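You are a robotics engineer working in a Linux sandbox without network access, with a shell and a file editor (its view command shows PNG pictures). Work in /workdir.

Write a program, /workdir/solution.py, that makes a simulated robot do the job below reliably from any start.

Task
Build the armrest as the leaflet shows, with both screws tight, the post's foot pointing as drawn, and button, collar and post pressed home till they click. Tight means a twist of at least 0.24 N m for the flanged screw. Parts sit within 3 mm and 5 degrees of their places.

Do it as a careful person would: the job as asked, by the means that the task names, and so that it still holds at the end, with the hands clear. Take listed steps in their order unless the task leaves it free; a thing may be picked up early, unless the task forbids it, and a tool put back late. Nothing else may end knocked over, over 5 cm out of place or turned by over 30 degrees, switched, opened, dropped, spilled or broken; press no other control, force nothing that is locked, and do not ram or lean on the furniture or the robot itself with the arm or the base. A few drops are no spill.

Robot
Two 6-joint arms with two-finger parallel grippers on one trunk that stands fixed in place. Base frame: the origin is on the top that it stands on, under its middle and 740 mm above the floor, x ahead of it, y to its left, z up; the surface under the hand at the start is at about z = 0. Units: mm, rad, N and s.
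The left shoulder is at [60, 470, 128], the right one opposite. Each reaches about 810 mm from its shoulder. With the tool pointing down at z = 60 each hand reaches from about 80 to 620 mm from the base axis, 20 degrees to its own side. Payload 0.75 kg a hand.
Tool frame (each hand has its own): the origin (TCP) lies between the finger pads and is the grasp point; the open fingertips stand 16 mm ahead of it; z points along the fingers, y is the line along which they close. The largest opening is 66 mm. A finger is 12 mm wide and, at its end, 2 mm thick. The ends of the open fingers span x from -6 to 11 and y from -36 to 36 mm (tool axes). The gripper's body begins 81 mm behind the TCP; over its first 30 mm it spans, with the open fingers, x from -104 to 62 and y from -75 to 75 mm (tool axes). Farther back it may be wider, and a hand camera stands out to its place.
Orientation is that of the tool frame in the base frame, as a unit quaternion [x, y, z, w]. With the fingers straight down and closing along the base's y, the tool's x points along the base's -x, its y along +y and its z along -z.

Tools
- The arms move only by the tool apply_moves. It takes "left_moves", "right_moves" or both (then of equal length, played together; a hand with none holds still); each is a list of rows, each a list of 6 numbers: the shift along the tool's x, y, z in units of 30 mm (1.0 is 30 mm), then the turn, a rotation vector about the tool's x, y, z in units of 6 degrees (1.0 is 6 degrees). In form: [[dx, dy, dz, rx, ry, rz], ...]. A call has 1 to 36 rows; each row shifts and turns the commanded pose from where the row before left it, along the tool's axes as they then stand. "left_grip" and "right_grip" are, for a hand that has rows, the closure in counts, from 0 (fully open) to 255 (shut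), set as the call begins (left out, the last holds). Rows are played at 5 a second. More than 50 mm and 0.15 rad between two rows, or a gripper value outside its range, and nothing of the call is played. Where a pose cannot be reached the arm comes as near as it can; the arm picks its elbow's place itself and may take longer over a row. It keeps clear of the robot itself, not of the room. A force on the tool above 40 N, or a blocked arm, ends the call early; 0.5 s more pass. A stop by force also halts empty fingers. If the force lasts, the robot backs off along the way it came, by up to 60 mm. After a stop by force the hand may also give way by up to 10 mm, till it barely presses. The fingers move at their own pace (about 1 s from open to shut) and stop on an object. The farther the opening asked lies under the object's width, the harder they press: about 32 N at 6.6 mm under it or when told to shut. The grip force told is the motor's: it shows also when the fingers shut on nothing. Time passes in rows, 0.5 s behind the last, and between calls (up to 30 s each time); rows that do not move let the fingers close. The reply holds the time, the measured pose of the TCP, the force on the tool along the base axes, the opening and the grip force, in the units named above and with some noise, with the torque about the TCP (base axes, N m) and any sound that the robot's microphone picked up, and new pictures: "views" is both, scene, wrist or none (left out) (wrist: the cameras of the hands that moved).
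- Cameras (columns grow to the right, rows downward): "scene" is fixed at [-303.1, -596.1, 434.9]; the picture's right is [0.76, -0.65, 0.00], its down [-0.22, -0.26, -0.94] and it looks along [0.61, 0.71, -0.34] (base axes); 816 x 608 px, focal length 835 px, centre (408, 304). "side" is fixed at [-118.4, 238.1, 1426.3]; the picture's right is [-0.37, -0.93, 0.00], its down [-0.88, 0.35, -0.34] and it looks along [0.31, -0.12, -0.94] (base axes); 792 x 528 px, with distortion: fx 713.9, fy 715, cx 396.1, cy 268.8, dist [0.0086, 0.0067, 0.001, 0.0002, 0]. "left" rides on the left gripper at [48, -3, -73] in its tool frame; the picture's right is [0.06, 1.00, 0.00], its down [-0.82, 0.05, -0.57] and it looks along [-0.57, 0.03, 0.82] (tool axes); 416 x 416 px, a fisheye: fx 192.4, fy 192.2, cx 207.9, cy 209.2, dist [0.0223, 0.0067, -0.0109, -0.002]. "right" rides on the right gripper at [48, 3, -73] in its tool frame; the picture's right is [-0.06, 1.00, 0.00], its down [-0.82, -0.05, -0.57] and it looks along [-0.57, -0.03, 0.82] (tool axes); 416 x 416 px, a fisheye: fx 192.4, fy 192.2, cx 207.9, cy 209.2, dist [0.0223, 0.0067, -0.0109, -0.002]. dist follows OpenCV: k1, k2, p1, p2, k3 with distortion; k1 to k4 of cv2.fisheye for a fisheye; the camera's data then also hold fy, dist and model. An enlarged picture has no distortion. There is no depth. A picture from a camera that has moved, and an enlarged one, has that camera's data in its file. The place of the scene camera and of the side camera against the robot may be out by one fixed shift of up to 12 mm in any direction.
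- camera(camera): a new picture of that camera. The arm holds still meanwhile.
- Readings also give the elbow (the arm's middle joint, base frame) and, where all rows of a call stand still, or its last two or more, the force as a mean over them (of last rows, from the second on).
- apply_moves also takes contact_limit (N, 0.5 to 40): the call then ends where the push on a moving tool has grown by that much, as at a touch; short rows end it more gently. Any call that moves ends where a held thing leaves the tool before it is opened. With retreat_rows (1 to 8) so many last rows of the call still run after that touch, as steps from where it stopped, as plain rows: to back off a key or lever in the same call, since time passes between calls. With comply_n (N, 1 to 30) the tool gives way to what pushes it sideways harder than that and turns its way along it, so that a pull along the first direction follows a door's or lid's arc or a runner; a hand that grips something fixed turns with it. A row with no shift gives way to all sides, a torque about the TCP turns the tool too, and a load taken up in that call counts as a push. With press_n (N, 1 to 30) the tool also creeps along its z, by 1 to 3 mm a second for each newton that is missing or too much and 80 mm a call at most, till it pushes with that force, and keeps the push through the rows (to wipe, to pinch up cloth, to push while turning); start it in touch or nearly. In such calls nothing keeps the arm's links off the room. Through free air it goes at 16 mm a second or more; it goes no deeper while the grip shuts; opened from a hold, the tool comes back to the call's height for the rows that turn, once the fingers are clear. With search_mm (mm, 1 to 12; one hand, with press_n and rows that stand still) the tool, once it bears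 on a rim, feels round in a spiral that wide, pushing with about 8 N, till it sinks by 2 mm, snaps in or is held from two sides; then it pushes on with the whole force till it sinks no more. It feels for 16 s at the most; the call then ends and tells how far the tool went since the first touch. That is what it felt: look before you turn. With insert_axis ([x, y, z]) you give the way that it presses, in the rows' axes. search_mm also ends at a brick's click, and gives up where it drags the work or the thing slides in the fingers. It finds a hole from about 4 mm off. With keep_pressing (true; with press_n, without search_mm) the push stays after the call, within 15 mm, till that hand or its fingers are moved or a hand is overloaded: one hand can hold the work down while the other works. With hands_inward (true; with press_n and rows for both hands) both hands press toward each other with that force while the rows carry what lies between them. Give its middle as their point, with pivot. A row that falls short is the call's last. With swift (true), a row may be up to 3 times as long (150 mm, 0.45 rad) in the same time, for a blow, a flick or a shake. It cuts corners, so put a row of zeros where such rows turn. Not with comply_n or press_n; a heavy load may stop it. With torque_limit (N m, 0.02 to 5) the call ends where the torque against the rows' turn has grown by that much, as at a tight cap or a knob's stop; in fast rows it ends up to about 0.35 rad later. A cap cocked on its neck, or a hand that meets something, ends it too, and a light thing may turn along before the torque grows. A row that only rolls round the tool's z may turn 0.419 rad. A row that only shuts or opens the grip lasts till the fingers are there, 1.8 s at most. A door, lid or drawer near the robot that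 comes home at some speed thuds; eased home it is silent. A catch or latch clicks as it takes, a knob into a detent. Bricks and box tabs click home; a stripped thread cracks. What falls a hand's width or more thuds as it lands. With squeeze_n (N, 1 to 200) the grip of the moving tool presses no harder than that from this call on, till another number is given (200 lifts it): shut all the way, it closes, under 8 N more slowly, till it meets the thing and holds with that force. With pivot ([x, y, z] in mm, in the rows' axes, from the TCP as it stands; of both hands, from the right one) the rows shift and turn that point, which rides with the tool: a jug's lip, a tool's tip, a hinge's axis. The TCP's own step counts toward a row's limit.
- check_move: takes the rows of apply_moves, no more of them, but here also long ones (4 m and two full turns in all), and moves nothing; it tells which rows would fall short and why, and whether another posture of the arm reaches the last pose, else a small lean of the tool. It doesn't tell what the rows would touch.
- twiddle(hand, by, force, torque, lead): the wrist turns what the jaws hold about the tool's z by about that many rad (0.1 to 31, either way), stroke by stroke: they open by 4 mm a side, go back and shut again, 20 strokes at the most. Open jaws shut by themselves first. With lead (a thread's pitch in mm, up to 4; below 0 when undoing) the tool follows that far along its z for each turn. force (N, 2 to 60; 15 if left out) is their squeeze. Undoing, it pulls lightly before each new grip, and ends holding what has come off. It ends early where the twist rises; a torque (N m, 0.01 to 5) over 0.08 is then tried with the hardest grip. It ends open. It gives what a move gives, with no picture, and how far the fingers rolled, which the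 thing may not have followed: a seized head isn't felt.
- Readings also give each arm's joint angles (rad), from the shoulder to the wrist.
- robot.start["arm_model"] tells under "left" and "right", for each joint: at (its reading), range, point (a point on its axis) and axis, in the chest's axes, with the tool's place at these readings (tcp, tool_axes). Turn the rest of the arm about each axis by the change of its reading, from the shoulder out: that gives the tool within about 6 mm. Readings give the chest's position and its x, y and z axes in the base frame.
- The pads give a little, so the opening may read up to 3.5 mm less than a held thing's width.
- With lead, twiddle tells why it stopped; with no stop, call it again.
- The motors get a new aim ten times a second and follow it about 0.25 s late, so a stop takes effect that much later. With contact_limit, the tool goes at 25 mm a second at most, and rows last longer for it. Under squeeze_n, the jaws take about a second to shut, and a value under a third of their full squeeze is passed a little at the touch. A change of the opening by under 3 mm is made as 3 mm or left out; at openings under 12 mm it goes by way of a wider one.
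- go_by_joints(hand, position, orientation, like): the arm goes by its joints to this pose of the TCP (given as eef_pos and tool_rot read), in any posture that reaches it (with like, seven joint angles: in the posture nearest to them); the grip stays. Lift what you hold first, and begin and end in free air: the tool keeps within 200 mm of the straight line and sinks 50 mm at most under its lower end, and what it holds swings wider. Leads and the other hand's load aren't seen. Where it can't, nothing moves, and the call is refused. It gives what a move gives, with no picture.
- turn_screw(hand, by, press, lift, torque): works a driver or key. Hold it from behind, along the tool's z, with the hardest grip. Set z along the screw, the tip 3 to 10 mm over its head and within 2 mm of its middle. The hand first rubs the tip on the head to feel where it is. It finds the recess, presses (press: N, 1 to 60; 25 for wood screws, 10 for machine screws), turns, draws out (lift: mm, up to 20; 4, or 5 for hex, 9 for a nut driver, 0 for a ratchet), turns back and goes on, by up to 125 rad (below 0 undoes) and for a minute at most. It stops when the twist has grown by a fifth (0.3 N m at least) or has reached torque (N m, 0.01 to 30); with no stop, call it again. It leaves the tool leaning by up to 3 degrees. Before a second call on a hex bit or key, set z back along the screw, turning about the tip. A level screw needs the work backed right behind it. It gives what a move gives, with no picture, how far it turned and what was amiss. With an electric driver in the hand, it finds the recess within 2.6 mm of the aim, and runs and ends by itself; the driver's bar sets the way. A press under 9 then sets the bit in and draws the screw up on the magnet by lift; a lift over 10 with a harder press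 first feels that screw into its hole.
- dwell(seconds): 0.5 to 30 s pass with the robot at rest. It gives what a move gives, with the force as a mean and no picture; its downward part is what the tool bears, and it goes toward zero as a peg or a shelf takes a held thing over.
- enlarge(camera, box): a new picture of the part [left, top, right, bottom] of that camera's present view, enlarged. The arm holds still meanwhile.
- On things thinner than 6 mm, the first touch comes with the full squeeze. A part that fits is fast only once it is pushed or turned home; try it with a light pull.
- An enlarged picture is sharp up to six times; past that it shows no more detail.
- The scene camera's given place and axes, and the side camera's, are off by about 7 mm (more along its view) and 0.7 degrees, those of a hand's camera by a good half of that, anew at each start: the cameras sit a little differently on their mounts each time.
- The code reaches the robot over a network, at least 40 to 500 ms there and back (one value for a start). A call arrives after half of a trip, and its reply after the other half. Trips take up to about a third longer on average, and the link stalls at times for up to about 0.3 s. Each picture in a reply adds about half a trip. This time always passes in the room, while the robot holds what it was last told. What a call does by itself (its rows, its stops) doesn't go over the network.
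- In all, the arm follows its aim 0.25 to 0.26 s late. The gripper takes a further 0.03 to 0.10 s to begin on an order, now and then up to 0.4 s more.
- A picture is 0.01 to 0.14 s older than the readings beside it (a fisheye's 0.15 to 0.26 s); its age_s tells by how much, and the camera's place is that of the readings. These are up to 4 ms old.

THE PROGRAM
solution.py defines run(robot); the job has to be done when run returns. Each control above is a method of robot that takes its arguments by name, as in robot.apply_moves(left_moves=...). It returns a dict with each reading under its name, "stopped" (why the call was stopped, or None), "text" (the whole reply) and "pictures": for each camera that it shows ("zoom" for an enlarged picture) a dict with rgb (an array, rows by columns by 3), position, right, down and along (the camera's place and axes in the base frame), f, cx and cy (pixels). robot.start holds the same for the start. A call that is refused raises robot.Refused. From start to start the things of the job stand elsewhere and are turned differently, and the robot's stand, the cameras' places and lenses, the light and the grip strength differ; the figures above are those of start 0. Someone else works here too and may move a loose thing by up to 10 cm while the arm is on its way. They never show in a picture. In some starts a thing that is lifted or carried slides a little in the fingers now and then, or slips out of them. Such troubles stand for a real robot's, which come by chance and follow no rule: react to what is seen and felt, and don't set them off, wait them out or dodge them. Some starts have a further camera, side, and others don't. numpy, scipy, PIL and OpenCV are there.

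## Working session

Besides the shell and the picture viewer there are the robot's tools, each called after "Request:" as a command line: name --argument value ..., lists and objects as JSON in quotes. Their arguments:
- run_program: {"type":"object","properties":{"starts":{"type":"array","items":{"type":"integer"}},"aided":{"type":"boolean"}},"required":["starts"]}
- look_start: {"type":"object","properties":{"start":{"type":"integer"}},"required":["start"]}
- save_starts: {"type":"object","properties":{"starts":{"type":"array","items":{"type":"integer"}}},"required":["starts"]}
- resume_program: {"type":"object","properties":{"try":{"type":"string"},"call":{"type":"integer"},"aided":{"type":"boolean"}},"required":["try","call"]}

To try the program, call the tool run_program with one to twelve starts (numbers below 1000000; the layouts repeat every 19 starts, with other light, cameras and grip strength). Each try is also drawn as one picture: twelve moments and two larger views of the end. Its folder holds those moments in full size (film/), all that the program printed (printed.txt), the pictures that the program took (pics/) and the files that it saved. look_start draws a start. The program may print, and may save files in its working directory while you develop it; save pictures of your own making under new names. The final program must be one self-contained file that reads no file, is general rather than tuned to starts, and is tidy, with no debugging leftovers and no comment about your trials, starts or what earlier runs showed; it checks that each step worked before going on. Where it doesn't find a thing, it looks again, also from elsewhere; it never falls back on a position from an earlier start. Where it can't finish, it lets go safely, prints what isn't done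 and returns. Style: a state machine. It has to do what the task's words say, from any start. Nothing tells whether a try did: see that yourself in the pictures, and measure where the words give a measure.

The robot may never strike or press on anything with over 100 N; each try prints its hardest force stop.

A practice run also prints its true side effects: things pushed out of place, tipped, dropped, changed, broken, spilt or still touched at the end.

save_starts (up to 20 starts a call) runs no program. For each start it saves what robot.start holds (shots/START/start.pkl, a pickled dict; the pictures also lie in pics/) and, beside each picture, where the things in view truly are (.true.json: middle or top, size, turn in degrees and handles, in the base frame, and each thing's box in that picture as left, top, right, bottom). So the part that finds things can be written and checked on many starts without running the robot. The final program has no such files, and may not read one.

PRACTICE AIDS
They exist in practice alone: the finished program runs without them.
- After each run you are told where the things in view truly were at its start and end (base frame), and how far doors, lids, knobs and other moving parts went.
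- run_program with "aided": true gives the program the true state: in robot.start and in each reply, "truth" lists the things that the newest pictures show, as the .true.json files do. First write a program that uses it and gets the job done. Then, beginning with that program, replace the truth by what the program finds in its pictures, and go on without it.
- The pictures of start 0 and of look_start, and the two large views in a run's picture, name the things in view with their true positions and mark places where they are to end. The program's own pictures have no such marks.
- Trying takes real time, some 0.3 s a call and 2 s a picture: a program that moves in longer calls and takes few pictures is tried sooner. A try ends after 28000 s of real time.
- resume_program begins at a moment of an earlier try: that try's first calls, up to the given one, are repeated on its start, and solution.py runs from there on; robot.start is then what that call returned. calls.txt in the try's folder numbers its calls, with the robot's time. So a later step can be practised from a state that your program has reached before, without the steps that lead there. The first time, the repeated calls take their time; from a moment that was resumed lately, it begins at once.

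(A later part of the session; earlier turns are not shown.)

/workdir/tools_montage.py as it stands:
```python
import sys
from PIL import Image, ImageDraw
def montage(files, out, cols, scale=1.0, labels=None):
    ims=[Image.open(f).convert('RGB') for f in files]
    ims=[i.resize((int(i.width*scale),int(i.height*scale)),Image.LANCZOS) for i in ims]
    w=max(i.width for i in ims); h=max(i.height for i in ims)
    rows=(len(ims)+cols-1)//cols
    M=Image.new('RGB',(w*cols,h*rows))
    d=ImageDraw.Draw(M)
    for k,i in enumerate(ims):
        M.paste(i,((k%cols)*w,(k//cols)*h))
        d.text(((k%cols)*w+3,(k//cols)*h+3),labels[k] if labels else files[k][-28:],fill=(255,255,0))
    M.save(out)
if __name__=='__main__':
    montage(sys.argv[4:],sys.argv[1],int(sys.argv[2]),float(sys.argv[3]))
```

```bash
cd /workdir; awk '$1>=436' runs/049_start6/log.txt | grep -v -E " (turn|pushed|slid) " | cut -c1-200 | sed -n 1,140p
```

```text
checkpoint 59 ARRANGE real 96 cpu 29
checkpoint 59 PLATE real 101 cpu 34
checkpoint 98 SLEEVE real 149 cpu 39
checkpoint 139 INSERT real 203 cpu 44
checkpoint 214 RUN_DOWN real 284 cpu 51
436 701s refit l screw sh 0.98 n 54 sc 0.00 moved [0.39 -0.02 -0.00 -0.00 0.00 0.00] p [390.9 60.1 46.4] tilt 0 ERR [-0.02 -0.08 -0.60] yaw -142 tilt 0 z 39.0 #52
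436 701s state  TIGHTEN
checkpoint 436 TIGHTEN real 742 cpu 55
436 701s pick r screwdriver 33.20 18.50 0.80 47
441 708s inspect r screwdriver sh 0.73 n 577 sc 1.66 moved [-0.28 -0.43 0.19 0.05 1.54 -0.61] p [369.9 -334.6 14.9] tilt 87 ERR [-2.5 -0.6 -0.1] yaw -1 tilt 1 z -3.0 #53
447 715s at grasp r [-0.84 0.07 -0.19] [2.1 0.9 -2.4]
449 717s closed r 32.30 31.90 33.20
450 719s turns r 55 -50 4.23
456 726s refit r screw sh 0.90 n 45 sc 0.00 moved [0.48 -1.19 -0.00 0.00 0.00 0.00] p [391.7 -109.4 46.4] tilt 0 ERR [-0.35 0.47 -0.60] yaw 111 tilt 0 z 39.0 #54
456 726s hold r screwdriver sh 0.54 n 148 sc 0.00 moved [-4.2 9.2 -0.7 7.5 3.4 0.2] p [394.9 -102.6 180.5] tilt 8 ERR [3.1 -25.8 -5.5] yaw 98 tilt 120 z 89.0 #55
459 730s refit r screw sh 0.96 n 47 sc 0.00 moved [-0.16 0.28 0.00 -0.00 0.00 -0.00] p [391.5 -109.1 46.4] tilt 0 ERR [-0.51 0.75 -0.60] yaw 111 tilt 0 z 39.0 #56
459 730s hold r screwdriver sh 0.58 n 38 sc 0.00 moved [-3.6 9.1 -0.7 8.0 2.9 0.2] p [390.2 -102.0 171.1] tilt 11 ERR [1.4 -27.1 -7.9] yaw 94 tilt 123 z 85.0 #57
459 TROUBLE TIGHTEN m_hand.Trouble: the screwdriver has swung in the fingers ['run', 'do_tighten', 'tighten', 'sight_tip']
466 741s hold r screwdriver sh 0.67 n 168 sc 0.00 moved [-0.7 -0.9 1.7 -0.6 0.1 -2.1] p [368.0 -338.1 26.8] tilt 70 ERR [-4.5 -4.1 -6.2] yaw -2 tilt 15 z -6.0 #58
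468 746s put r screwdriver [-1.00 0.41 0.25] [2.8 -0.8 1.4]
478 756s large  screwdriver sh 0.85 n 681 sc 1.52 moved  p [369.6 -327.5 13.3] tilt 89 ERR [-2.8 -0.6 -1.7] yaw 3 tilt 0 z 0.0 #59
478 756s pick r screwdriver 33.20 18.50 0.84 47
482 763s inspect r screwdriver sh 0.83 n 624 sc 1.73 moved [1.92 0.68 -1.55 0.13 -1.25 0.64] p [371.6 -326.8 13.2] tilt 90 ERR [-0.87 0.12 -1.83] yaw 3 tilt 0 z 0.0 #60
485 767s at grasp r [0.41 -0.61 -0.60] [0.0 0.9 2.5]
487 769s closed r 32.00 31.60 33.20
488 771s turns r 55 -50 4.21
494 779s refit r screw sh 0.91 n 38 sc 0.00 moved [0.40 -0.16 0.00 0.00 0.00 0.00] p [391.9 -109.2 46.4] tilt 0 ERR [0.89 0.60 -0.60] yaw 111 tilt 0 z 39.0 #61
494 779s hold r screwdriver sh 0.75 n 313 sc 0.00 moved [0.2 1.2 -0.4 3.0 0.2 0.0] p [394.0 -112.8 176.0] tilt 3 ERR [-1.0 4.0 1.0] yaw -20 tilt 90 z 73.0 #62
497 782s refit r screw sh 0.97 n 37 sc 0.00 moved [-0.19 -0.42 -0.00 0.00 0.00 0.00] p [391.3 -109.5 46.4] tilt 0 ERR [0.30 0.33 -0.60] yaw 111 tilt 0 z 39.0 #63
497 782s hold r screwdriver sh 0.69 n 122 sc 0.00 moved [0.23 -0.73 0.38 0.12 -0.12 0.00] p [392.2 -111.8 160.1] tilt 1 ERR [-0.9 3.0 1.1] yaw -58 tilt 88 z 56.0 #64
500 786s felt r -1.88 [-3.1 -2.7 6.3]
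508 796s turns r 55 -50 4.96
514 802s refit r screw sh 0.95 n 44 sc 0.00 moved [0.28 1.71 0.00 -0.00 0.00 -0.00] p [391.2 61.8 46.4] tilt 0 ERR [0.27 0.62 -0.60] yaw -143 tilt 0 z 39.0 #65
514 802s hold r screwdriver sh 0.72 n 208 sc 0.00 moved [-0.72 -1.73 -0.24 1.94 1.57 -0.48] p [390.1 54.3 179.3] tilt 4 ERR [-3.9 3.1 -1.7] yaw 75 tilt 91 z 78.0 #66
517 805s refit r screw sh 0.88 n 39 sc 0.00 moved [-0.31 0.09 0.00 -0.00 0.00 0.00] p [390.9 61.9 46.4] tilt 0 ERR [-0.04 0.71 -0.60] yaw -143 tilt 0 z 39.0 #67
517 805s hold r screwdriver sh 0.58 n 81 sc 0.00 moved [0.83 -0.69 -0.05 0.54 0.01 0.06] p [391.8 57.3 162.2] tilt 3 ERR [-2.2 3.1 -0.8] yaw 13 tilt 89 z 60.0 #68
524 812s felt r -0.51 [-6.2 -6.2 6.2]
532 822s state  STOW
checkpoint 532 STOW real 877 cpu 66
536 830s hold r screwdriver sh 0.79 n 249 sc 0.00 moved [-3.1 -1.9 0.5 -0.3 0.3 -2.0] p [370.4 -335.7 48.1] tilt 81 ERR [-1.0 -3.7 -2.9] yaw -1 tilt 28 z 15.0 #69
538 834s put r screwdriver [-0.4 2.2 0.4] [0.6 -1.9 4.7]
548 844s large  screwdriver sh 0.83 n 655 sc 1.51 moved  p [367.4 -328.2 19.1] tilt 92 ERR [-2.1 -4.2 3.1] yaw 1 tilt 43 z -10.0 #70
548 844s state  SPRING
checkpoint 548 SPRING real 898 cpu 68
548 844s pick r spring 11 9.09 1.25 25
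552 853s inspect r spring sh 0.85 n 104 sc 1.78 moved [0.2 -0.4 -0.9 -2.8 -3.3 -0.1] p [533.3 -190.9 12.2] tilt 3 ERR [0.73 0.06 -0.81] yaw -151 tilt 0 z 0.0 #71
557 859s at grasp r [0.84 0.07 0.50] [3.1 2.5 2.8]
559 861s closed r 9.60 32.60 11
560 863s leave r 10.00 0.75 19
565 869s refit r sleeve sh 0.86 n 417 sc 0.00 moved [-1.39 1.61 -0.03 -0.03 -0.03 0.33] p [389.3 -22.9 92.0] tilt 0 ERR [-0.20 -0.02 0.04] yaw -90 tilt 0 z 42.0 #72
565 869s hold r spring sh 0.94 n 51 sc 0.00 moved [-0.0 2.9 -1.8 -2.3 0.3 -0.0] p [391.9 -76.7 105.6] tilt 2 ERR [0.0 3.1 -4.4] yaw -35 tilt 3 z 97.0 #73
568 872s refit r sleeve sh 0.82 n 93 sc 0.00 moved [0.03 -1.48 -0.04 0.00 -0.03 -0.08] p [389.3 -24.3 92.0] tilt 0 ERR [-0.17 -1.50 0.00] yaw -90 tilt 0 z 42.0 #74
568 872s hold r spring sh 0.85 n 47 sc 0.00 moved [0.0 1.8 -2.3 -1.1 -0.1 -0.0] p [390.5 -74.3 83.8] tilt 1 ERR [-0.3 5.5 -6.2] yaw -36 tilt 1 z 77.0 #75
571 876s lowered r 2.55 [-1.2 -1.1 6.9] [0.8 -0.4 -5.4]
577 881s confirm r spring sh 0.81 n 51 sc 0.00 moved [-0.1 -4.0 -1.5 0.8 0.0 -0.0] p [389.9 -81.4 62.6] tilt 1 ERR [5.2 -20.5 -1.4] yaw 30 tilt 180 z 51.0 #76
577 881s refit r spring sh 0.68 n 48 sc 0.00 moved [-0.1 -5.1 -0.0 0.0 0.0 0.0] p [389.8 -82.4 64.0] tilt 0 ERR [5.1 -21.6 0.0] yaw 30 tilt 180 z 51.0 #77
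577 881s state  BUTTON
checkpoint 577 BUTTON real 934 cpu 73
577 881s pick r button 27 9.92 0.56 41
581 886s inspect r button sh 0.93 n 211 sc 1.85 moved [0.21 -0.05 0.34 -0.03 0.15 -0.14] p [249.0 -144.7 10.8] tilt 0 ERR [-0.27 0.00 -0.20] yaw -132 tilt 0 z 0.0 #78
583 889s at grasp r [-0.23 -0.28 -0.93] [0.0 1.2 2.5]
585 891s closed r 25.90 32.10 27
586 893s leave r 9.98 0.27 35
591 896s refit r sleeve sh 0.86 n 528 sc 0.00 moved [-0.06 0.93 -0.08 -0.00 -0.02 0.09] p [389.2 -23.4 91.9] tilt 0 ERR [-0.23 -0.57 -0.08] yaw -90 tilt 0 z 42.0 #79
591 896s hold r button sh 0.97 n 114 sc 0.00 moved [0.02 -0.89 1.24 -0.13 -0.01 -0.01] p [390.7 -77.7 106.2] tilt 0 ERR [-0.12 0.10 1.23] yaw -117 tilt 1 z 94.0 #80
596 902s refit r sleeve sh 0.98 n 101 sc 0.00 moved [-0.15 0.13 -0.01 -0.02 -0.09 -0.00] p [389.1 -23.3 91.9] tilt 0 ERR [-0.38 -0.44 -0.09] yaw -90 tilt 0 z 42.0 #81
596 902s hold r button sh 0.95 n 118 sc 0.00 moved [0.0 0.2 -0.1 6.0 0.6 0.1] p [390.1 -75.8 86.7] tilt 7 ERR [0.30 0.04 0.67] yaw -117 tilt 7 z 73.0 #82
606 911s lowered r 0.82 [-0.3 0.3 6.7] [0.5 0.6 -5.9]
  [608 apply_moves] None snap
614 918s confirm r button sh 0.92 n 210 sc 0.00 moved [0.02 0.60 -0.16 -0.37 0.10 -0.00] p [389.9 -75.7 70.1] tilt 0 ERR [0.08 0.15 0.10] yaw -116 tilt 0 z 59.0 #83
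614 918s refit r button sh 0.91 n 209 sc 0.00 moved [0.01 0.53 0.03 -0.06 0.02 -0.02] p [389.9 -75.8 70.3] tilt 0 ERR [0.08 0.08 0.29] yaw -116 tilt 0 z 59.0 #84
614 918s state  COLLAR
checkpoint 614 COLLAR real 986 cpu 76
614 918s pick r collar 58.40 29.81 9.45 66.00
618 923s inspect r collar sh 0.91 n 390 sc 1.81 moved [-0.34 -0.20 0.19 0.18 -0.06 -0.03] p [518.7 -36.8 8.4] tilt 0 ERR [0.18 0.16 -0.60] yaw -34 tilt 0 z 0.0 #85
622 928s at grasp r [0.14 0.23 -0.23] [-6.4 -7.0 1.2]
624 931s closed r 57.30 32.00 58.40
625 933s leave r 30.21 3.83 66.00
630 938s refit r sleeve sh 0.70 n 755 sc 0.00 moved [-0.26 0.89 0.01 0.00 0.11 0.63] p [388.8 -22.4 91.9] tilt 0 ERR [-0.65 0.45 -0.08] yaw -90 tilt 0 z 42.0 #86
630 938s hold r collar sh 0.84 n 302 sc 0.00 moved [0.50 0.06 0.45 -0.06 0.12 -0.33] p [388.5 -22.5 178.5] tilt 0 ERR [0.06 0.33 -0.48] yaw -90 tilt 1 z 170.0 #87
633 941s refit r sleeve sh 0.96 n 171 sc 0.00 moved [0.59 0.11 -0.00 -0.02 0.07 -0.76] p [389.4 -22.3 91.9] tilt 0 ERR [-0.05 0.57 -0.08] yaw -90 tilt 0 z 42.0 #88
633 941s hold r collar sh 0.80 n 295 sc 0.00 moved [0.01 -0.05 0.06 0.04 0.54 -0.01] p [388.8 -23.2 156.2] tilt 1 ERR [-0.67 0.63 -0.82] yaw -89 tilt 1 z 148.0 #89
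636 945s lowered r 7.49 [-4.9 -6.2 6.9] [0.82 1.19 -0.51]
638 948s rubbed r 6.93 [-6.7 -9.0 8.4] [2.3 2.0 -1.1]
638 948s felt r 0.67 [-6.7 -9.0 8.4]
642 951s refit r sleeve sh 0.91 n 164 sc 0.00 moved [0.09 -0.10 0.01 -0.01 0.06 -0.03] p [389.5 -22.4 91.9] tilt 0 ERR [0.04 0.47 -0.07] yaw -90 tilt 0 z 42.0 #90
642 951s hold r collar sh 0.86 n 316 sc 0.00 moved [0.80 -0.03 -0.53 -0.10 0.54 0.07] p [390.3 -20.3 155.3] tilt 1 ERR [-0.17 0.52 -0.74] yaw -89 tilt 1 z 147.0 #91
648 957s lowered r 7.52 [0.4 1.3 7.6] [0.56 -1.07 -0.48]
649 960s rubbed r 7.19 [0.0 2.0 8.1] [1.60 -0.88 -0.82]
652 962s refit r sleeve sh 0.82 n 171 sc 0.00 moved [0.01 0.05 0.00 -0.00 0.05 0.10] p [389.5 -22.3 91.9] tilt 0 ERR [0.05 0.51 -0.07] yaw -90 tilt 0 z 42.0 #92
652 962s hold r collar sh 0.85 n 309 sc 0.00 moved [0.02 0.01 -0.01 -0.05 0.86 -0.04] p [389.5 -23.2 158.7] tilt 1 ERR [-0.93 0.59 -0.31] yaw -90 tilt 1 z 150.0 #93
658 968s lowered r 6.80 [-4.0 -5.5 9.1] [0.13 1.80 -1.21]
659 971s rubbed r 6.40 [-4.8 -6.3 9.1] [0.5 2.4 -1.6]
663 973s refit r sleeve sh 0.85 n 161 sc 0.00 moved [0.29 0.12 0.00 0.01 0.04 -0.07] p [389.8 -22.2 91.9] tilt 0 ERR [0.34 0.64 -0.07] yaw -90 tilt 0 z 42.0 #94
663 973s hold r collar sh 0.88 n 322 sc 0.00 moved [0.02 0.02 0.06 0.02 0.53 0.03] p [388.9 -19.3 156.7] tilt 1 ERR [-0.52 0.53 -0.28] yaw -89 tilt 1 z 148.0 #95
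666 977s lowered r 7.43 [-3.5 -3.3 8.1] [0.97 -1.03 -0.58]
667 980s rubbed r 6.72 [-0.4 -1.9 7.5] [2.1 0.6 -1.3]
670 981s refit r sleeve sh 0.83 n 153 sc 0.00 moved [-0.10 -0.11 0.00 -0.01 0.04 0.01] p [389.7 -22.3 91.9] tilt 0 ERR [0.24 0.52 -0.07] yaw -90 tilt 0 z 42.0 #96
670 981s hold r collar sh 0.84 n 307 sc 0.00 moved [-0.07 -0.01 0.05 0.05 1.00 -0.03] p [391.2 -22.6 154.7] tilt 1 ERR [-0.27 0.18 -0.32] yaw -90 tilt 0 z 147.0 #97
674 986s lowered r -0.84 [-0.7 -2.8 0.0] [-0.7 0.2 -8.8]
  [681 apply_moves] None snap
687 996s confirm r collar sh 0.88 n 381 sc 0.00 moved [0.03 -0.16 -0.84 -0.19 -0.26 -1.04] p [389.9 -22.4 138.1] tilt 0 ERR [0.41 0.42 -0.91] yaw -91 tilt 0 z 130.0 #98
687 996s refit r collar sh 0.87 n 368 sc 0.00 moved [-0.74 -0.04 -0.22 0.00 0.00 -0.79] p [389.1 -22.3 138.7] tilt 0 ERR [-0.36 0.55 -0.28] yaw -91 tilt 0 z 130.0 #99
687 996s state  POST
checkpoint 687 POST real 1116 cpu 81
687 996s pick r post 20 28.43 14.36 34
691 1001s inspect r post sh 0.27 n 174 sc 0.27 moved [-8.8 -20.6 4.4 -7.1 3.4 -2.1] p [437.7 -281.1 45.0] tilt 94 ERR [43.7 134.7 -3.0] yaw 176 tilt 89 z -2.0 #100
699 1011s large  post sh 0.69 n 254 sc 1.33 moved  p [8.3 509.7 42.8] tilt 102 ERR [-385.7 925.5 -5.2] yaw 176 tilt 89 z -2.0 #101
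699 TROUBLE POST m_hand.Trouble: no hand can take the post as it lies ['run', 'do_post', 'mount', 'set_in', 'fetch', 'rearrange']
701 TROUBLE POST m_hand.Trouble: no hand can take the post as it lies ['run', 'do_post', 'mount', 'set_in', 'fetch', 'rearrange']
703 TROUBLE POST m_hand.Trouble: no hand can take the post as it lies ['run', 'do_post', 'mount', 'set_in', 'fetch', 'rearrange']
705 TROUBLE POST m_hand.Trouble: no hand can take the post as it lies ['run', 'do_post', 'mount', 'set_in', 'fetch', 'rearrange']
707 TROUBLE POST m_hand.Trouble: no hand can take the post as it lies ['run', 'do_post', 'mount', 'set_in', 'fetch', 'rearrange']
709 TROUBLE POST m_hand.Trouble: no hand can take the post as it lies ['run', 'do_post', 'mount', 'set_in', 'fetch', 'rearrange']
711 TROUBLE POST m_hand.Trouble: no hand can take the post as it lies ['run', 'do_post', 'mount', 'set_in', 'fetch', 'rearrange']
713 TROUBLE POST m_hand.Trouble: no hand can take the post as it lies ['run', 'do_post', 'mount', 'set_in', 'fetch', 'rearrange']
```

View /workdir/runs/049_start6/film.png

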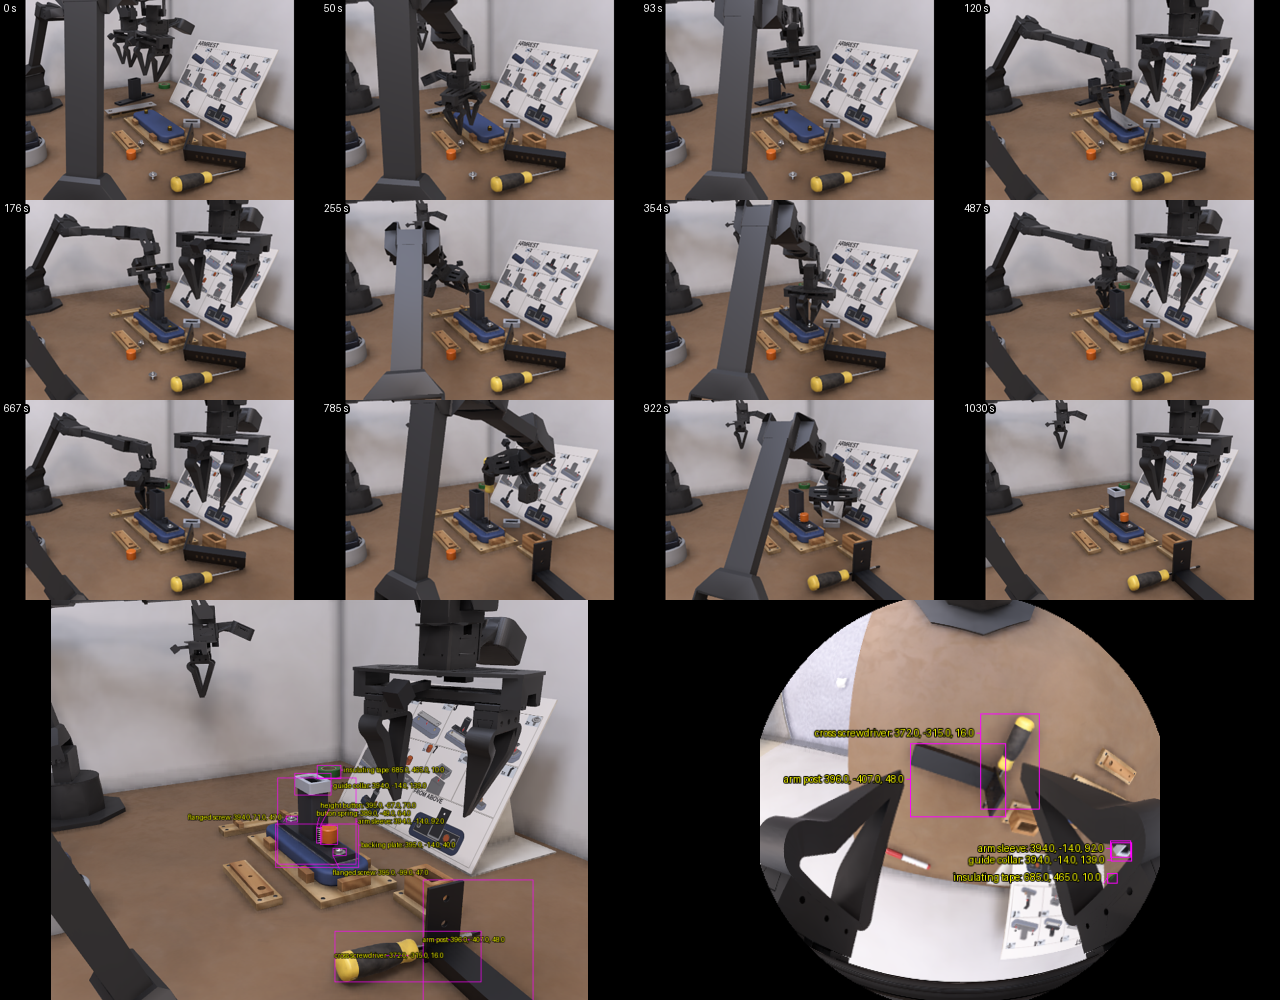

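```bash
cd /workdir/runs/049_start6 && python ../../tools_montage.py /workdir/tmp/m.png 1 0.9 n073_hold.jpg n075_hold.jpg n076_confirm.jpg; cd /workdir; grep -h -E "spring" runs/049_start0/log.txt runs/049_start2/log.txt runs/047*/log.txt | cut -c1-190; sed -n 1,400p dev/m_vision.py | grep -n "def \|^class "
```

```text
556 872s pick r spring 11 20.88 4.40 25
560 880s inspect r spring sh 1.00 n 106 sc 1.52 moved [-0.9 0.7 1.4 2.0 2.2 -0.0] p [258.0 103.9 12.9] tilt 0 ERR [-0.18 -0.05 -0.07] yaw -168 tilt 0 z 0.0 #74
576 906s hold r spring sh 0.92 n 23 sc 0.00 moved [-0.36 0.09 -0.26 0.48 0.96 -0.00] p [335.4 -26.6 104.7] tilt 1 ERR [0.2 -0.5 -2.3] yaw -78 tilt 0 z 94.0 #76
579 910s hold r spring sh 0.97 n 30 sc 0.00 moved [-0.17 -0.01 -0.97 0.34 -0.25 0.00] p [333.5 -27.2 87.0] tilt 1 ERR [-0.6 -0.1 -4.0] yaw -79 tilt 1 z 78.0 #78
586 917s confirm r spring sh 0.86 n 36 sc 0.00 moved [0.12 -0.10 0.02 -0.04 0.49 0.00] p [333.0 -28.3 64.3] tilt 1 ERR [-0.13 -0.16 0.27] yaw -69 tilt 0 z 51.0 #79
586 917s refit r spring sh 0.86 n 36 sc 0.00 moved [0.22 -0.09 0.00 -0.00 0.00 0.00] p [333.1 -28.2 64.2] tilt 0 ERR [-0.03 -0.15 0.24] yaw -69 tilt 0 z 51.0 #80
605 935s pick r spring 11 8.18 1.24 25
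609 944s inspect r spring sh 0.82 n 102 sc 1.72 moved [1.3 -0.2 -1.1 -3.1 -3.1 -0.4] p [213.9 -184.1 12.0] tilt 3 ERR [0.97 -0.29 -1.02] yaw -179 tilt 0 z 0.0 #73
619 958s hold r spring sh 0.65 n 31 sc 0.00 moved [-0.0 0.3 -0.0 3.5 -0.1 -0.0] p [391.4 -75.6 104.7] tilt 3 ERR [-0.2 2.3 -2.3] yaw -49 tilt 3 z 93.0 #75
622 962s hold r spring sh 0.88 n 43 sc 0.00 moved [-0.25 -0.81 0.79 -0.08 -0.21 0.00] p [391.1 -73.6 85.5] tilt 1 ERR [-0.53 1.34 -1.54] yaw -49 tilt 6 z 73.0 #77
629 969s confirm r spring sh 0.83 n 53 sc 0.00 moved [-0.46 -0.99 -1.24 1.38 -0.38 0.00] p [390.5 -74.4 62.9] tilt 2 ERR [-0.13 0.53 -1.07] yaw -47 tilt 0 z 51.0 #78
629 969s refit r spring sh 0.83 n 55 sc 0.00 moved [-0.54 -1.26 -0.00 -0.01 0.00 -0.00] p [390.4 -74.7 64.2] tilt 0 ERR [-0.20 0.26 0.17] yaw -47 tilt 0 z 51.0 #79
528 844s pick r spring 11 20.15 4.43 25
533 858s inspect r spring sh 1.00 n 42 sc 1.52 moved [-0.9 0.7 1.4 2.1 2.3 0.0] p [258.0 103.8 12.9] tilt 0 ERR [-0.18 -0.06 -0.06] yaw -168 tilt 0 z 0.0 #68
550 884s hold r spring sh 0.96 n 24 sc 0.00 moved [-0.46 0.40 -0.56 1.01 1.09 -0.01] p [333.0 -25.7 107.6] tilt 2 ERR [-0.13 0.37 -0.41] yaw -103 tilt 1 z 95.0 #70
553 889s hold r spring sh 0.89 n 42 sc 0.00 moved [0.2 0.2 -0.3 2.0 -3.9 -0.0] p [333.4 -27.6 82.1] tilt 5 ERR [0.19 0.54 -0.95] yaw -103 tilt 2 z 70.0 #72
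563 899s confirm r spring sh 0.91 n 61 sc 0.00 moved [0.08 -0.38 0.19 -1.66 0.46 0.00] p [333.6 -29.2 63.9] tilt 2 ERR [0.43 -0.13 -0.11] yaw -108 tilt 0 z 51.0 #73
563 899s refit r spring sh 0.71 n 47 sc 0.00 moved [0.16 -0.16 -0.00 0.00 0.01 0.00] p [333.7 -29.0 63.7] tilt 0 ERR [0.51 0.08 -0.30] yaw -108 tilt 0 z 51.0 #74
7:class View:
10:    def __init__(self, picture):
29:    def bend(self, theta):
33:    def project(self, points):
51:    def rays(self, pixels):
64:    def on_plane(self, pixels, height):
68:    def edge_maps(self, blur):
84:    def shows(self, pixels, margin=2):
90:def sample(image, pixels):
96:class Shape:
99:    def __init__(self, step=2.0):
106:    def add(self, points, tangents, n1, n2, weight):
110:    def line(self, a, b, n1, n2, trim=0.0, weight=1.0):
117:    def ring(self, x, y, z, radius, up=1, out=1, weight=1.0, lean=0.0):
124:    def rectangle(self, x, y, z, a, b, up=1, out=1, trim=0.0, weight=1.0):
130:    def solid(self, x, y, z0, z1, a, b):
133:    def block(self, x, y, z0, z1, a, b, trim=0.0, weight=1.0, foot=True, inset=0.0):
143:    def tube(self, z0, z1, a, b, bevel):
152:    def drum(self, x, y, z0, z1, radius, weight=1.0):
157:    def lathe(self, profile, weight=1.0):
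163:    def ball(self):
169:    def edges(self, eye):
190:    def entry(self, eye, d, grow=-0.4):
206:    def hides(self, eye, points, grow=-0.4):
210:def seen_edges(view, shape, T, others=(), margin=2):
223:def edge_normals(view, P, tangent, outward):
233:def edge_steps(view, u, n, reach, count=4):
249:class Fit:
252:    def __init__(self, T, cov=None, share=0.0, count=0, rms=9.0):
258:    def p(self):
262:def carried(offset):
269:def spread(shift, turn, axes=np.eye(3), offset=(0, 0, 0)):
277:def pixel_jacobian(view, P, origin):
284:def fit_shape(views, shape, start, prior, others=(), reach=(8, 4, 2.5), centre=None, swell=0.2):
327:def scatter(views, shape, centre, prior, others, count=3):
358:def best_fit(views, shape, centre, prior, others):
360:    def merit(fit):
368:def direction_bins(normals):
372:def shift_scores(view, u, n, weight, reach, blur=1.5):
382:def search_shape(view, shape, T, reach, others=(), turns=(0,), axis=None, blur=1.5, limit=500):
```

View /workdir/tmp/m.png

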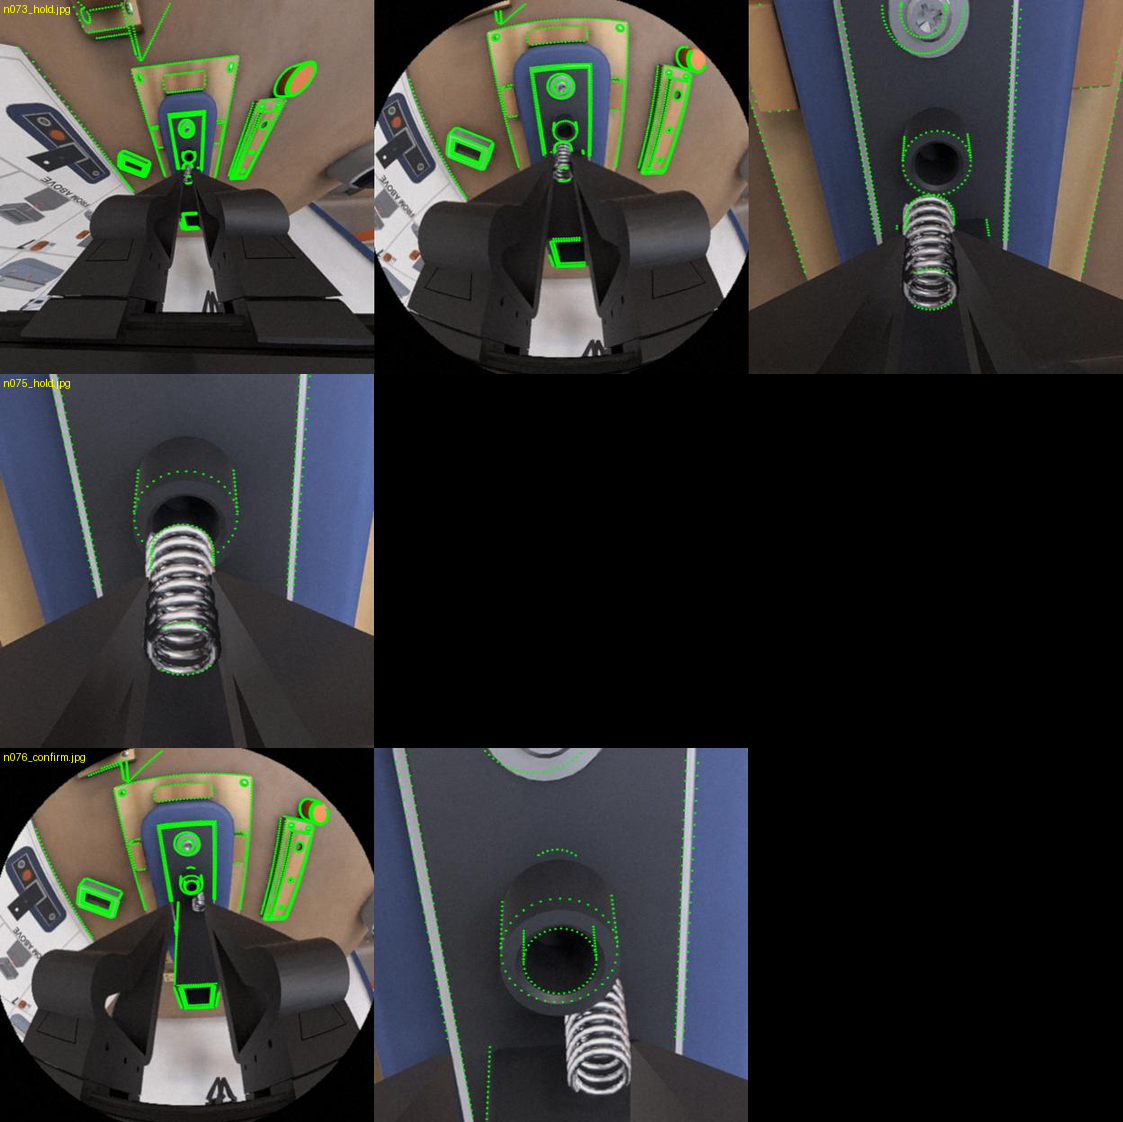

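```bash
cd /workdir && awk '$1>=487 && $1<=530' runs/049_start2/log.txt | grep -v -E "checkpoint| (pushed|slid) " | cut -c1-200; grep -E "^(49[0-9]|50[0-3]) " runs/049_start2/trace.txt | cut -c1-200; sed -n 249,366p dev/m_vision.py
```

```text
487 780s refit l screw sh 0.97 n 52 sc 0.00 moved [0.26 -0.49 0.00 0.00 -0.00 -0.00] p [393.3 62.6 46.4] tilt 0 ERR [-0.16 -0.49 -0.60] yaw 172 tilt 0 z 39.0 #57
487 780s state  TIGHTEN
487 780s pick r screwdriver 33.20 18.50 1.14 47
492 787s inspect r screwdriver sh 0.82 n 690 sc 1.75 moved [0.97 0.37 -1.01 0.01 -0.16 -0.47] p [353.7 -320.5 13.7] tilt 89 ERR [-1.37 -0.82 -1.29] yaw 15 tilt 0 z 0.0 #58
498 795s at grasp r [-0.03 -0.67 -0.20] [2.3 3.0 -2.8]
500 796s closed r 32.40 26.70 33.20
501 798s turns r 55 -50 4.14
502 TROUBLE TIGHTEN m_hand.Stopped: the right hand was stopped: stopped in row 5 (right hand): the held thing left the tool; the commanded pose is now the measured one ['run', 'do_tighten', 'tighten',
514 812s large  screwdriver sh 0.91 n 865 sc 1.70 moved  p [346.8 -314.2 14.3] tilt 89 ERR [-1.4 -3.5 -1.7] yaw 14 tilt 43 z -10.0 #59
514 812s pick r screwdriver 33.20 18.50 1.07 47
518 818s inspect r screwdriver sh 0.78 n 645 sc 1.70 moved [1.60 0.52 -0.78 -0.01 0.25 0.96] p [348.4 -313.7 13.9] tilt 88 ERR [0.2 -3.0 -2.1] yaw 14 tilt 43 z -10.0 #60
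520 823s at grasp r [0.47 -0.07 0.83] [-0.3 1.0 3.6]
522 825s closed r 32.40 26.80 33.20
523 827s turns r 55 -50 4.37
529 835s refit r screw sh 0.89 n 40 sc 0.00 moved [0.29 -1.32 -0.00 0.00 -0.00 0.00] p [392.2 -106.5 46.4] tilt 0 ERR [-0.19 0.42 -0.60] yaw 100 tilt 0 z 39.0 #61
529 835s hold r screwdriver sh 0.65 n 277 sc 0.00 moved [0.02 1.03 0.30 1.78 -0.73 -0.51] p [394.0 -105.6 174.1] tilt 2 ERR [-4.4 3.3 2.1] yaw 10 tilt 88 z 69.0 #62
490 r  1 look       da    0    0    0    0    0    0 |dq    1    1    1   -0   -2    1 |a-q   -6    5    3   -5  -15   -3 |ld   -7   -6   -1   -2  -10   -7 | [274.9 -342.2 49.1] [1.0 -0.3 3.6] -0.02 4
493 r  5 move       da  -16  117   19  -47 -136   53 |dq  -12  119   11  -48 -132   53 |a-q  -10    2   11   -4  -19   -3 |ld   -7   -8    3   -1  -12   -7 | [286.8 -337.2 23.4] [0.0 0.2 2.8] -0.04 46
494 r  5 move       da  -10   68   11  -31  -77   28 |dq  -20   68   12  -17  -78   10 |a-q    0    2   10  -18  -18   16 |ld   -3   -8    3   -8  -12    1 | [291.0 -337.9 6.9] [-0.7 -0.1 2.8] 0.02 46
495 r  1 settle     da    5    0    0    0    0    1 |dq    2    2   -0   -1   -0    6 |a-q    4    1   10  -16  -18   11 |ld   -1   -8    4  -10  -12    4 | [290.7 -337.6 6.5] [1.7 -0.6 4.1] -0.04 46
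496 r  1 settle     da    2    0    0    0    0  -14 |dq   15   -0    5  -20   -7   15 |a-q   -9    1    5    3  -11  -19 |ld   -5   -8    2   -3   -9   -9 | [289.2 -335.8 5.9] [-0.70 -0.70 0.50] -0.0
497 r  1 settle     da   -4  -22    0    0    0   20 |dq    1   -2    0   -0    2   16 |a-q  -13  -20    5    4  -13  -15 |ld   -8   -9    2   -1   -9  -13 | [289.0 -335.9 6.2] [2.9 1.6 -3.3] 0.01 46.
498 r  2 settle     da    0    0    0  -22    0   13 |dq   -5   -1    0   -5   -0    0 |a-q   -8  -18    4  -14  -13   -2 |ld   -7   -9    2   -5   -9  -10 | [290.1 -337.3 6.6] [2.3 3.0 -2.8] -0.05 46
499 r  1 pick       da    0    0    0    0    0    0 |dq   -0   -3    2  -13   -3    5 |a-q   -8  -15    2   -1  -10   -7 |ld   -7   -9    2   -5   -9  -10 | [291.0 -337.9 7.3] [3.4 2.8 -0.9] -0.09 32
500 r  1 pick       da    0    0    0    0    0    0 |dq   -0   -0    0   -0    0   -0 |a-q   -8  -15    2   -1  -10   -7 |ld   -7   -9    2   -5   -9  -10 | [291.0 -338.0 7.2] [3.7 3.0 -0.1] -0.09 32
501 r  6 move       da   -0  -95  -50   66  137  -83 |dq   -8  -82  -43   82  127 -105 |a-q    0  -28   -6  -18   -0   15 |ld   -4  -15    0  -16   -7    9 | [451.6 -295.3 35.9] [0.1 0.8 -5.7] 0.05 32
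502 r 24 drive      da    3 -140 -227  105  407  -84 |dq    3 -168 -233   87  407  -70 |a-q    0    0    0    0    0    0 |ld   -4  -14   -0  -16   -7    9 | [455.4 -297.1 128.2] [-1.10 -1.50 -1.20] 0
503 l  1 free       da    5    3   10   -3  -12    6 |dq    3    0    0   -2   -2    2 |a-q   -3  -20  -13    5   13   -8 |ld    0  -20  -12    2   10   -6 | [336.8 384.1 228.9] [0.7 0.1 2.4] -0.04 32
class Fit:
    """A fitted pose with its covariance, the share of edges that were found, and their number."""

    def __init__(self, T, cov=None, share=0.0, count=0, rms=9.0):
        self.T, self.share, self.count, self.rms = T, share, count, rms
        self.cov = np.eye(6) * 1e4 if cov is None else cov
        self.score = 0.0

    @property
    def p(self):
        return self.T[:3, 3]


def carried(offset):
    """Maps a body's twist at its origin to its twist at a point this far from there."""
    lever = np.eye(6)
    lever[:3, 3:] = cross(np.eye(3), np.asarray(offset, float)).T
    return lever


def spread(shift, turn, axes=np.eye(3), offset=(0, 0, 0)):
    """Information matrix for standard deviations in mm and degrees along the given axes, at a point of a body."""
    info = np.zeros((6, 6))
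    info[:3, :3] = axes @ np.diag(1 / (np.ones(3) * shift) ** 2) @ axes.T
    info[3:, 3:] = axes @ np.diag(1 / np.radians(np.ones(3) * turn) ** 2) @ axes.T
    return carried(offset).T @ info @ carried(offset)


def pixel_jacobian(view, P, origin):
    """Change of the pixels of points per twist about the origin: N x 2 x 6."""
    u = view.project(P)
    J = np.stack([(view.project(P + 0.01 * e) - u) / 0.01 for e in np.eye(3)], -1)
    return np.concatenate([J, cross((P - origin)[:, None], J)], -1)


def fit_shape(views, shape, start, prior, others=(), reach=(8, 4, 2.5), centre=None, swell=0.2):
    """Moves a shape from its start pose till its edges lie on the pictures' edges.

    `prior` is the information matrix of the pose about `centre` (by default the start). All edges
    together may lie about `swell` mm farther out or in, so that a size alone tells little of a distance."""
    centre = start if centre is None else centre
    T, result, grown = start.copy(), Fit(start), 0.0
    for radius in reach:
        data = []
        for view in views:
            P, tangent, outward, weight = seen_edges(view, shape, T, others)
            if len(P):
                u, n = edge_normals(view, apply(T, P), tangent @ T[:3, :3].T, outward @ T[:3, :3].T)
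                data.append((view, P, u, n, weight) + edge_steps(view, u, n, radius))
        if not data:
            return Fit(start)
        for scale in np.geomspace(radius, max(0.35 * radius, 1.1), 4):
            H, g = np.pad(prior, (0, 1)), np.r_[prior @ gap(centre, T), -grown / swell ** 2]
            H[6, 6] = swell ** -2
            residuals, weights = [], []
            for view, P, u, n, weight, offset, strength in data:
                W = apply(T, P)
                J = np.einsum("ni,nij->nj", n, pixel_jacobian(view, W, T[:3, 3]))
                J = np.c_[J, np.linalg.norm(J[:, :3], axis=1)]
                r = offset - (((view.project(W) - u) * n).sum(1) + grown * J[:, 6])[:, None]
                trust = strength / (strength + 8)
                best = np.argmax(trust * np.exp(-0.5 * (r / scale) ** 2) - 1e-9 * np.abs(r), 1)[:, None]
                r, trust = np.take_along_axis(r, best, 1)[:, 0], np.take_along_axis(trust, best, 1)[:, 0]
                w = weight * trust * np.clip(1 - (r / (1.5 * scale)) ** 2, 0, 1) ** 2
                w = w * min(1.0, 120 / len(P)) / (0.45 * scale) ** 2
                H += (J.T * w) @ J
                g += (J.T * w) @ np.where(w > 0, r, 0)
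                residuals.append(r)
                weights.append(weight)
            step = np.linalg.solve(H, g)
            T, grown = nudged(T, step[:6]), np.clip(grown + step[6], -2 * swell, 2 * swell)
        r, w = np.concatenate(residuals), np.concatenate(weights)
        good = np.abs(r) < 1.2
        result = Fit(T, np.linalg.inv(H)[:6, :6], (w * good).sum() / w.sum(), int(good.sum()),
                     float(np.sqrt(np.mean(r[good] ** 2))) if good.any() else 9.0)
    return result


def scatter(views, shape, centre, prior, others, count=3):
    """Coarse search: draws poses from the prior and breeds those whose edges lie best on the pictures' edges."""
    random, sets = np.random.default_rng(0), []
    for view in views:
        P, tangent, outward, weight = seen_edges(view, shape, centre, others)
        if len(P) > 5:
            some = random.permutation(len(P))[:140]
            P, tangent, outward = apply(centre, P[some]), tangent[some] @ centre[:3, :3].T, outward[some] @ centre[:3, :3].T
            n = edge_normals(view, P, tangent, outward)[1]
            J = np.einsum("ni,nij->nj", n, pixel_jacobian(view, P, centre[:3, 3]))
            sets.append((view, P - centre[:3, 3], direction_bins(n), weight[some], J))
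    if not sets:
        return []
    metric = sum(J.T @ J for *_, J in sets) / sum(len(J) for *_, J in sets)
    twists, cov = np.zeros((1, 6)), 1.3 * np.linalg.inv(prior)
    for blur, draws, kept in ((5, 3000, 150), (5, 1200, 80), (2.5, 1000, 60), (2.5, 600, 40), (1.5, 600, 60)):
        noise = random.multivariate_normal(np.zeros(6), cov, draws, check_valid="ignore")
        twists = np.r_[twists, twists[np.arange(draws) % len(twists)] + noise]
        turns, scores = Rotation.from_rotvec(twists[:, 3:]).as_matrix().transpose(0, 2, 1), 0.0
        for view, P, bins, weight, _ in sets:
            col, row = np.rint(view.project(P @ turns + centre[:3, 3] + twists[:, None, :3])).astype(int).transpose(2, 0, 1)
            scores += view.edge_maps(blur)[bins, row.clip(0, view.height - 1), col.clip(0, view.width - 1)] @ weight
        scores = scores * (1 + blur) / sum(weight.sum() for *_, weight, _ in sets) - 0.008 * ((twists @ prior) * twists).sum(1)
        twists, cov = twists[np.argsort(-scores)[:kept]], np.linalg.inv(6 * prior + 5 * metric / blur ** 2)
    found = []
    for twist in twists:
        if all((twist - other) @ metric @ (twist - other) > 9 for other in found):
            found.append(twist)
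    return [nudged(centre, twist) for twist in found[:count]]


def best_fit(views, shape, centre, prior, others):
    """The pose within the prior that suits the pictures best."""
    def merit(fit):
        error = gap(fit.T, centre)
        return fit.share - 0.2 * fit.rms - 0.004 * error @ prior @ error

    fits = [fit_shape(views, shape, T, prior, others, (5, 3, 2), centre) for T in scatter(views, shape, centre, prior, others)]
    return max(fits + [fit_shape(views, shape, centre, prior, others, (10, 6, 3, 2))], key=merit)
```

```bash
cd /workdir && cat dev/fl.py; sed -n 7,28p dev/m_vision.py; sed -n 96,110p dev/m_vision.py; sed -n 150,168p dev/m_vision.py; ls runs/049_start6/pics | tail -30 | tr '\n' ' '
```

```text
"""loads fits.pkl of a run with its pictures"""
import sys; sys.path.insert(0,'/workdir/dev')
from aid import *
from util import *
import glob,re
def loadfits(run):
    d=sorted(glob.glob(f'/workdir/runs/{run}*'))[0]; F=[]; f=open(d+'/fits.pkl','rb')
    while True:
        try: F.append(pickle.load(f))
        except Exception: break
    pics=sorted(glob.glob(d+'/pics/*.png'),key=lambda p:int(os.path.basename(p).split('_')[0])); pics=[p for p in pics if not os.path.basename(p).startswith('000')]
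    calls=[int(l.split()[0]) for l in open(d+'/calls.txt') if l.split()[-1] in('camera','enlarge')]
    m=dict(zip(calls[::-1],pics[::-1]))
    for r in F: r['paths']=[m.get(int(v[0].split('_')[0])) if v[0] else None for v in r['views']]; r['run']=os.path.basename(d)
    return F
def views_of(r):
    V=[]
    for p,(fn,T,valid) in zip(r['paths'],r['views']):
        v=View(loadpic(p)); v.T=T; v.valid=np.unpackbits(valid)[:v.valid.size].reshape(v.valid.shape); V.append(v)
    return sorted(V,key=lambda v:v.f)
JS=jig_shape()
def others_of(r): return [(KINDS[k].shape,T,1.0) for k,T in r['things']]+[(JS,r['jig'],-0.6)]
def err_of(r,T):
    p=apply(T,KINDS[r['kind']].middle)
    if not r['truth'] or r['shift0'] is None: return None
    return min((p-apply(r['shift0'],t['centre']) for t in r['truth']),key=np.linalg.norm)
class View:
    """A picture and its camera. `told` is the camera's pose as given, `T` the best estimate."""

    def __init__(self, picture):
        self.rgb = np.ascontiguousarray(picture["rgb"])
        self.height, self.width = self.rgb.shape[:2]
        axes = np.c_[picture["right"], picture["down"], picture["along"]]
        self.told = pose(picture["position"], Rotation.from_matrix(axes).as_matrix())
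        self.T = self.told.copy()
        self.f = float(picture["f"])
        self.focal = vec(self.f, picture.get("fy", self.f))
        self.centre = vec(picture["cx"], picture["cy"]) - 0.5
        self.model = picture.get("model")
        self.dist = picture.get("dist")
        self.smooth = cv2.GaussianBlur(self.rgb.astype(np.float32), (0, 0), 0.7)
        self.valid = np.ones((self.height, self.width), np.uint8)
        self._edge_maps = {}
        if self.model == "fisheye":
            rows, cols = np.mgrid[:self.height, :self.width]
            radius = np.hypot(cols - self.centre[0], rows - self.centre[1])
            self.valid[radius > 0.505 * self.width] = 0

class Shape:
    """A rigid thing: points along its edges, and the boxes and cylinders that it fills."""

    def __init__(self, step=2.0):
        self.step = step
        self.rows = np.zeros((0, 13))      # point, tangent, the two faces' normals, weight
        self.limbs = []                    # upright round walls: x, y, z0, z1, both radii, weight
        self.boxes = []                    # middle, half sizes
        self.drums = []                    # x, y, radius, z0, z1

    def add(self, points, tangents, n1, n2, weight):
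        parts = [np.broadcast_to(np.asarray(a, float), points.shape) for a in (points, tangents, n1, n2)]
        self.rows = np.r_[self.rows, np.c_[np.hstack(parts), np.full(len(points), weight)]]

    def line(self, a, b, n1, n2, trim=0.0, weight=1.0):
            self.solid(0, s * (b + 13) / 2, z1 - 3.5, z1, a, (b - 13) / 2)

    def drum(self, x, y, z0, z1, radius, weight=1.0):
        self.drums.append(vec(x, y, radius, z0, z1))
        if weight:
            self.limbs.append((x, y, z0, z1, radius, radius, weight))

    def lathe(self, profile, weight=1.0):
        """A body turned about z, given by heights and radii."""
        for (z0, r0), (z1, r1) in zip(profile, profile[1:]):
            self.drums.append(vec(0, 0, min(r0, r1), z0, z1))
            self.limbs.append((0, 0, z0, z1, r0, r1, weight))

    def ball(self):
        """The middle and radius of a ball round all that the shape fills."""
        solids = self.boxes + [(vec(x, y, (z0 + z1) / 2), vec(r, r, (z1 - z0) / 2)) for x, y, r, z0, z1 in self.drums]
        low, high = np.min([m - h for m, h in solids], 0), np.max([m + h for m, h in solids], 0)
        return (low + high) / 2, np.linalg.norm(high - low) / 2

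681_zoom.json 681_zoom.png 682_zoom.json 682_zoom.png 685_zoom.json 685_zoom.png 694_zoom.json 694_zoom.png 704_zoom.json 704_zoom.png 716_zoom.json 716_zoom.png 723_zoom.json 723_zoom.png 739_right.json 739_right.png 740_zoom.json 740_zoom.png 743_right.json 743_right.png 744_zoom.json 744_zoom.png 747_right.json 747_right.png 748_zoom.json 748_zoom.png 751_right.json 751_right.png 752_zoom.json 752_zoom.png 
```

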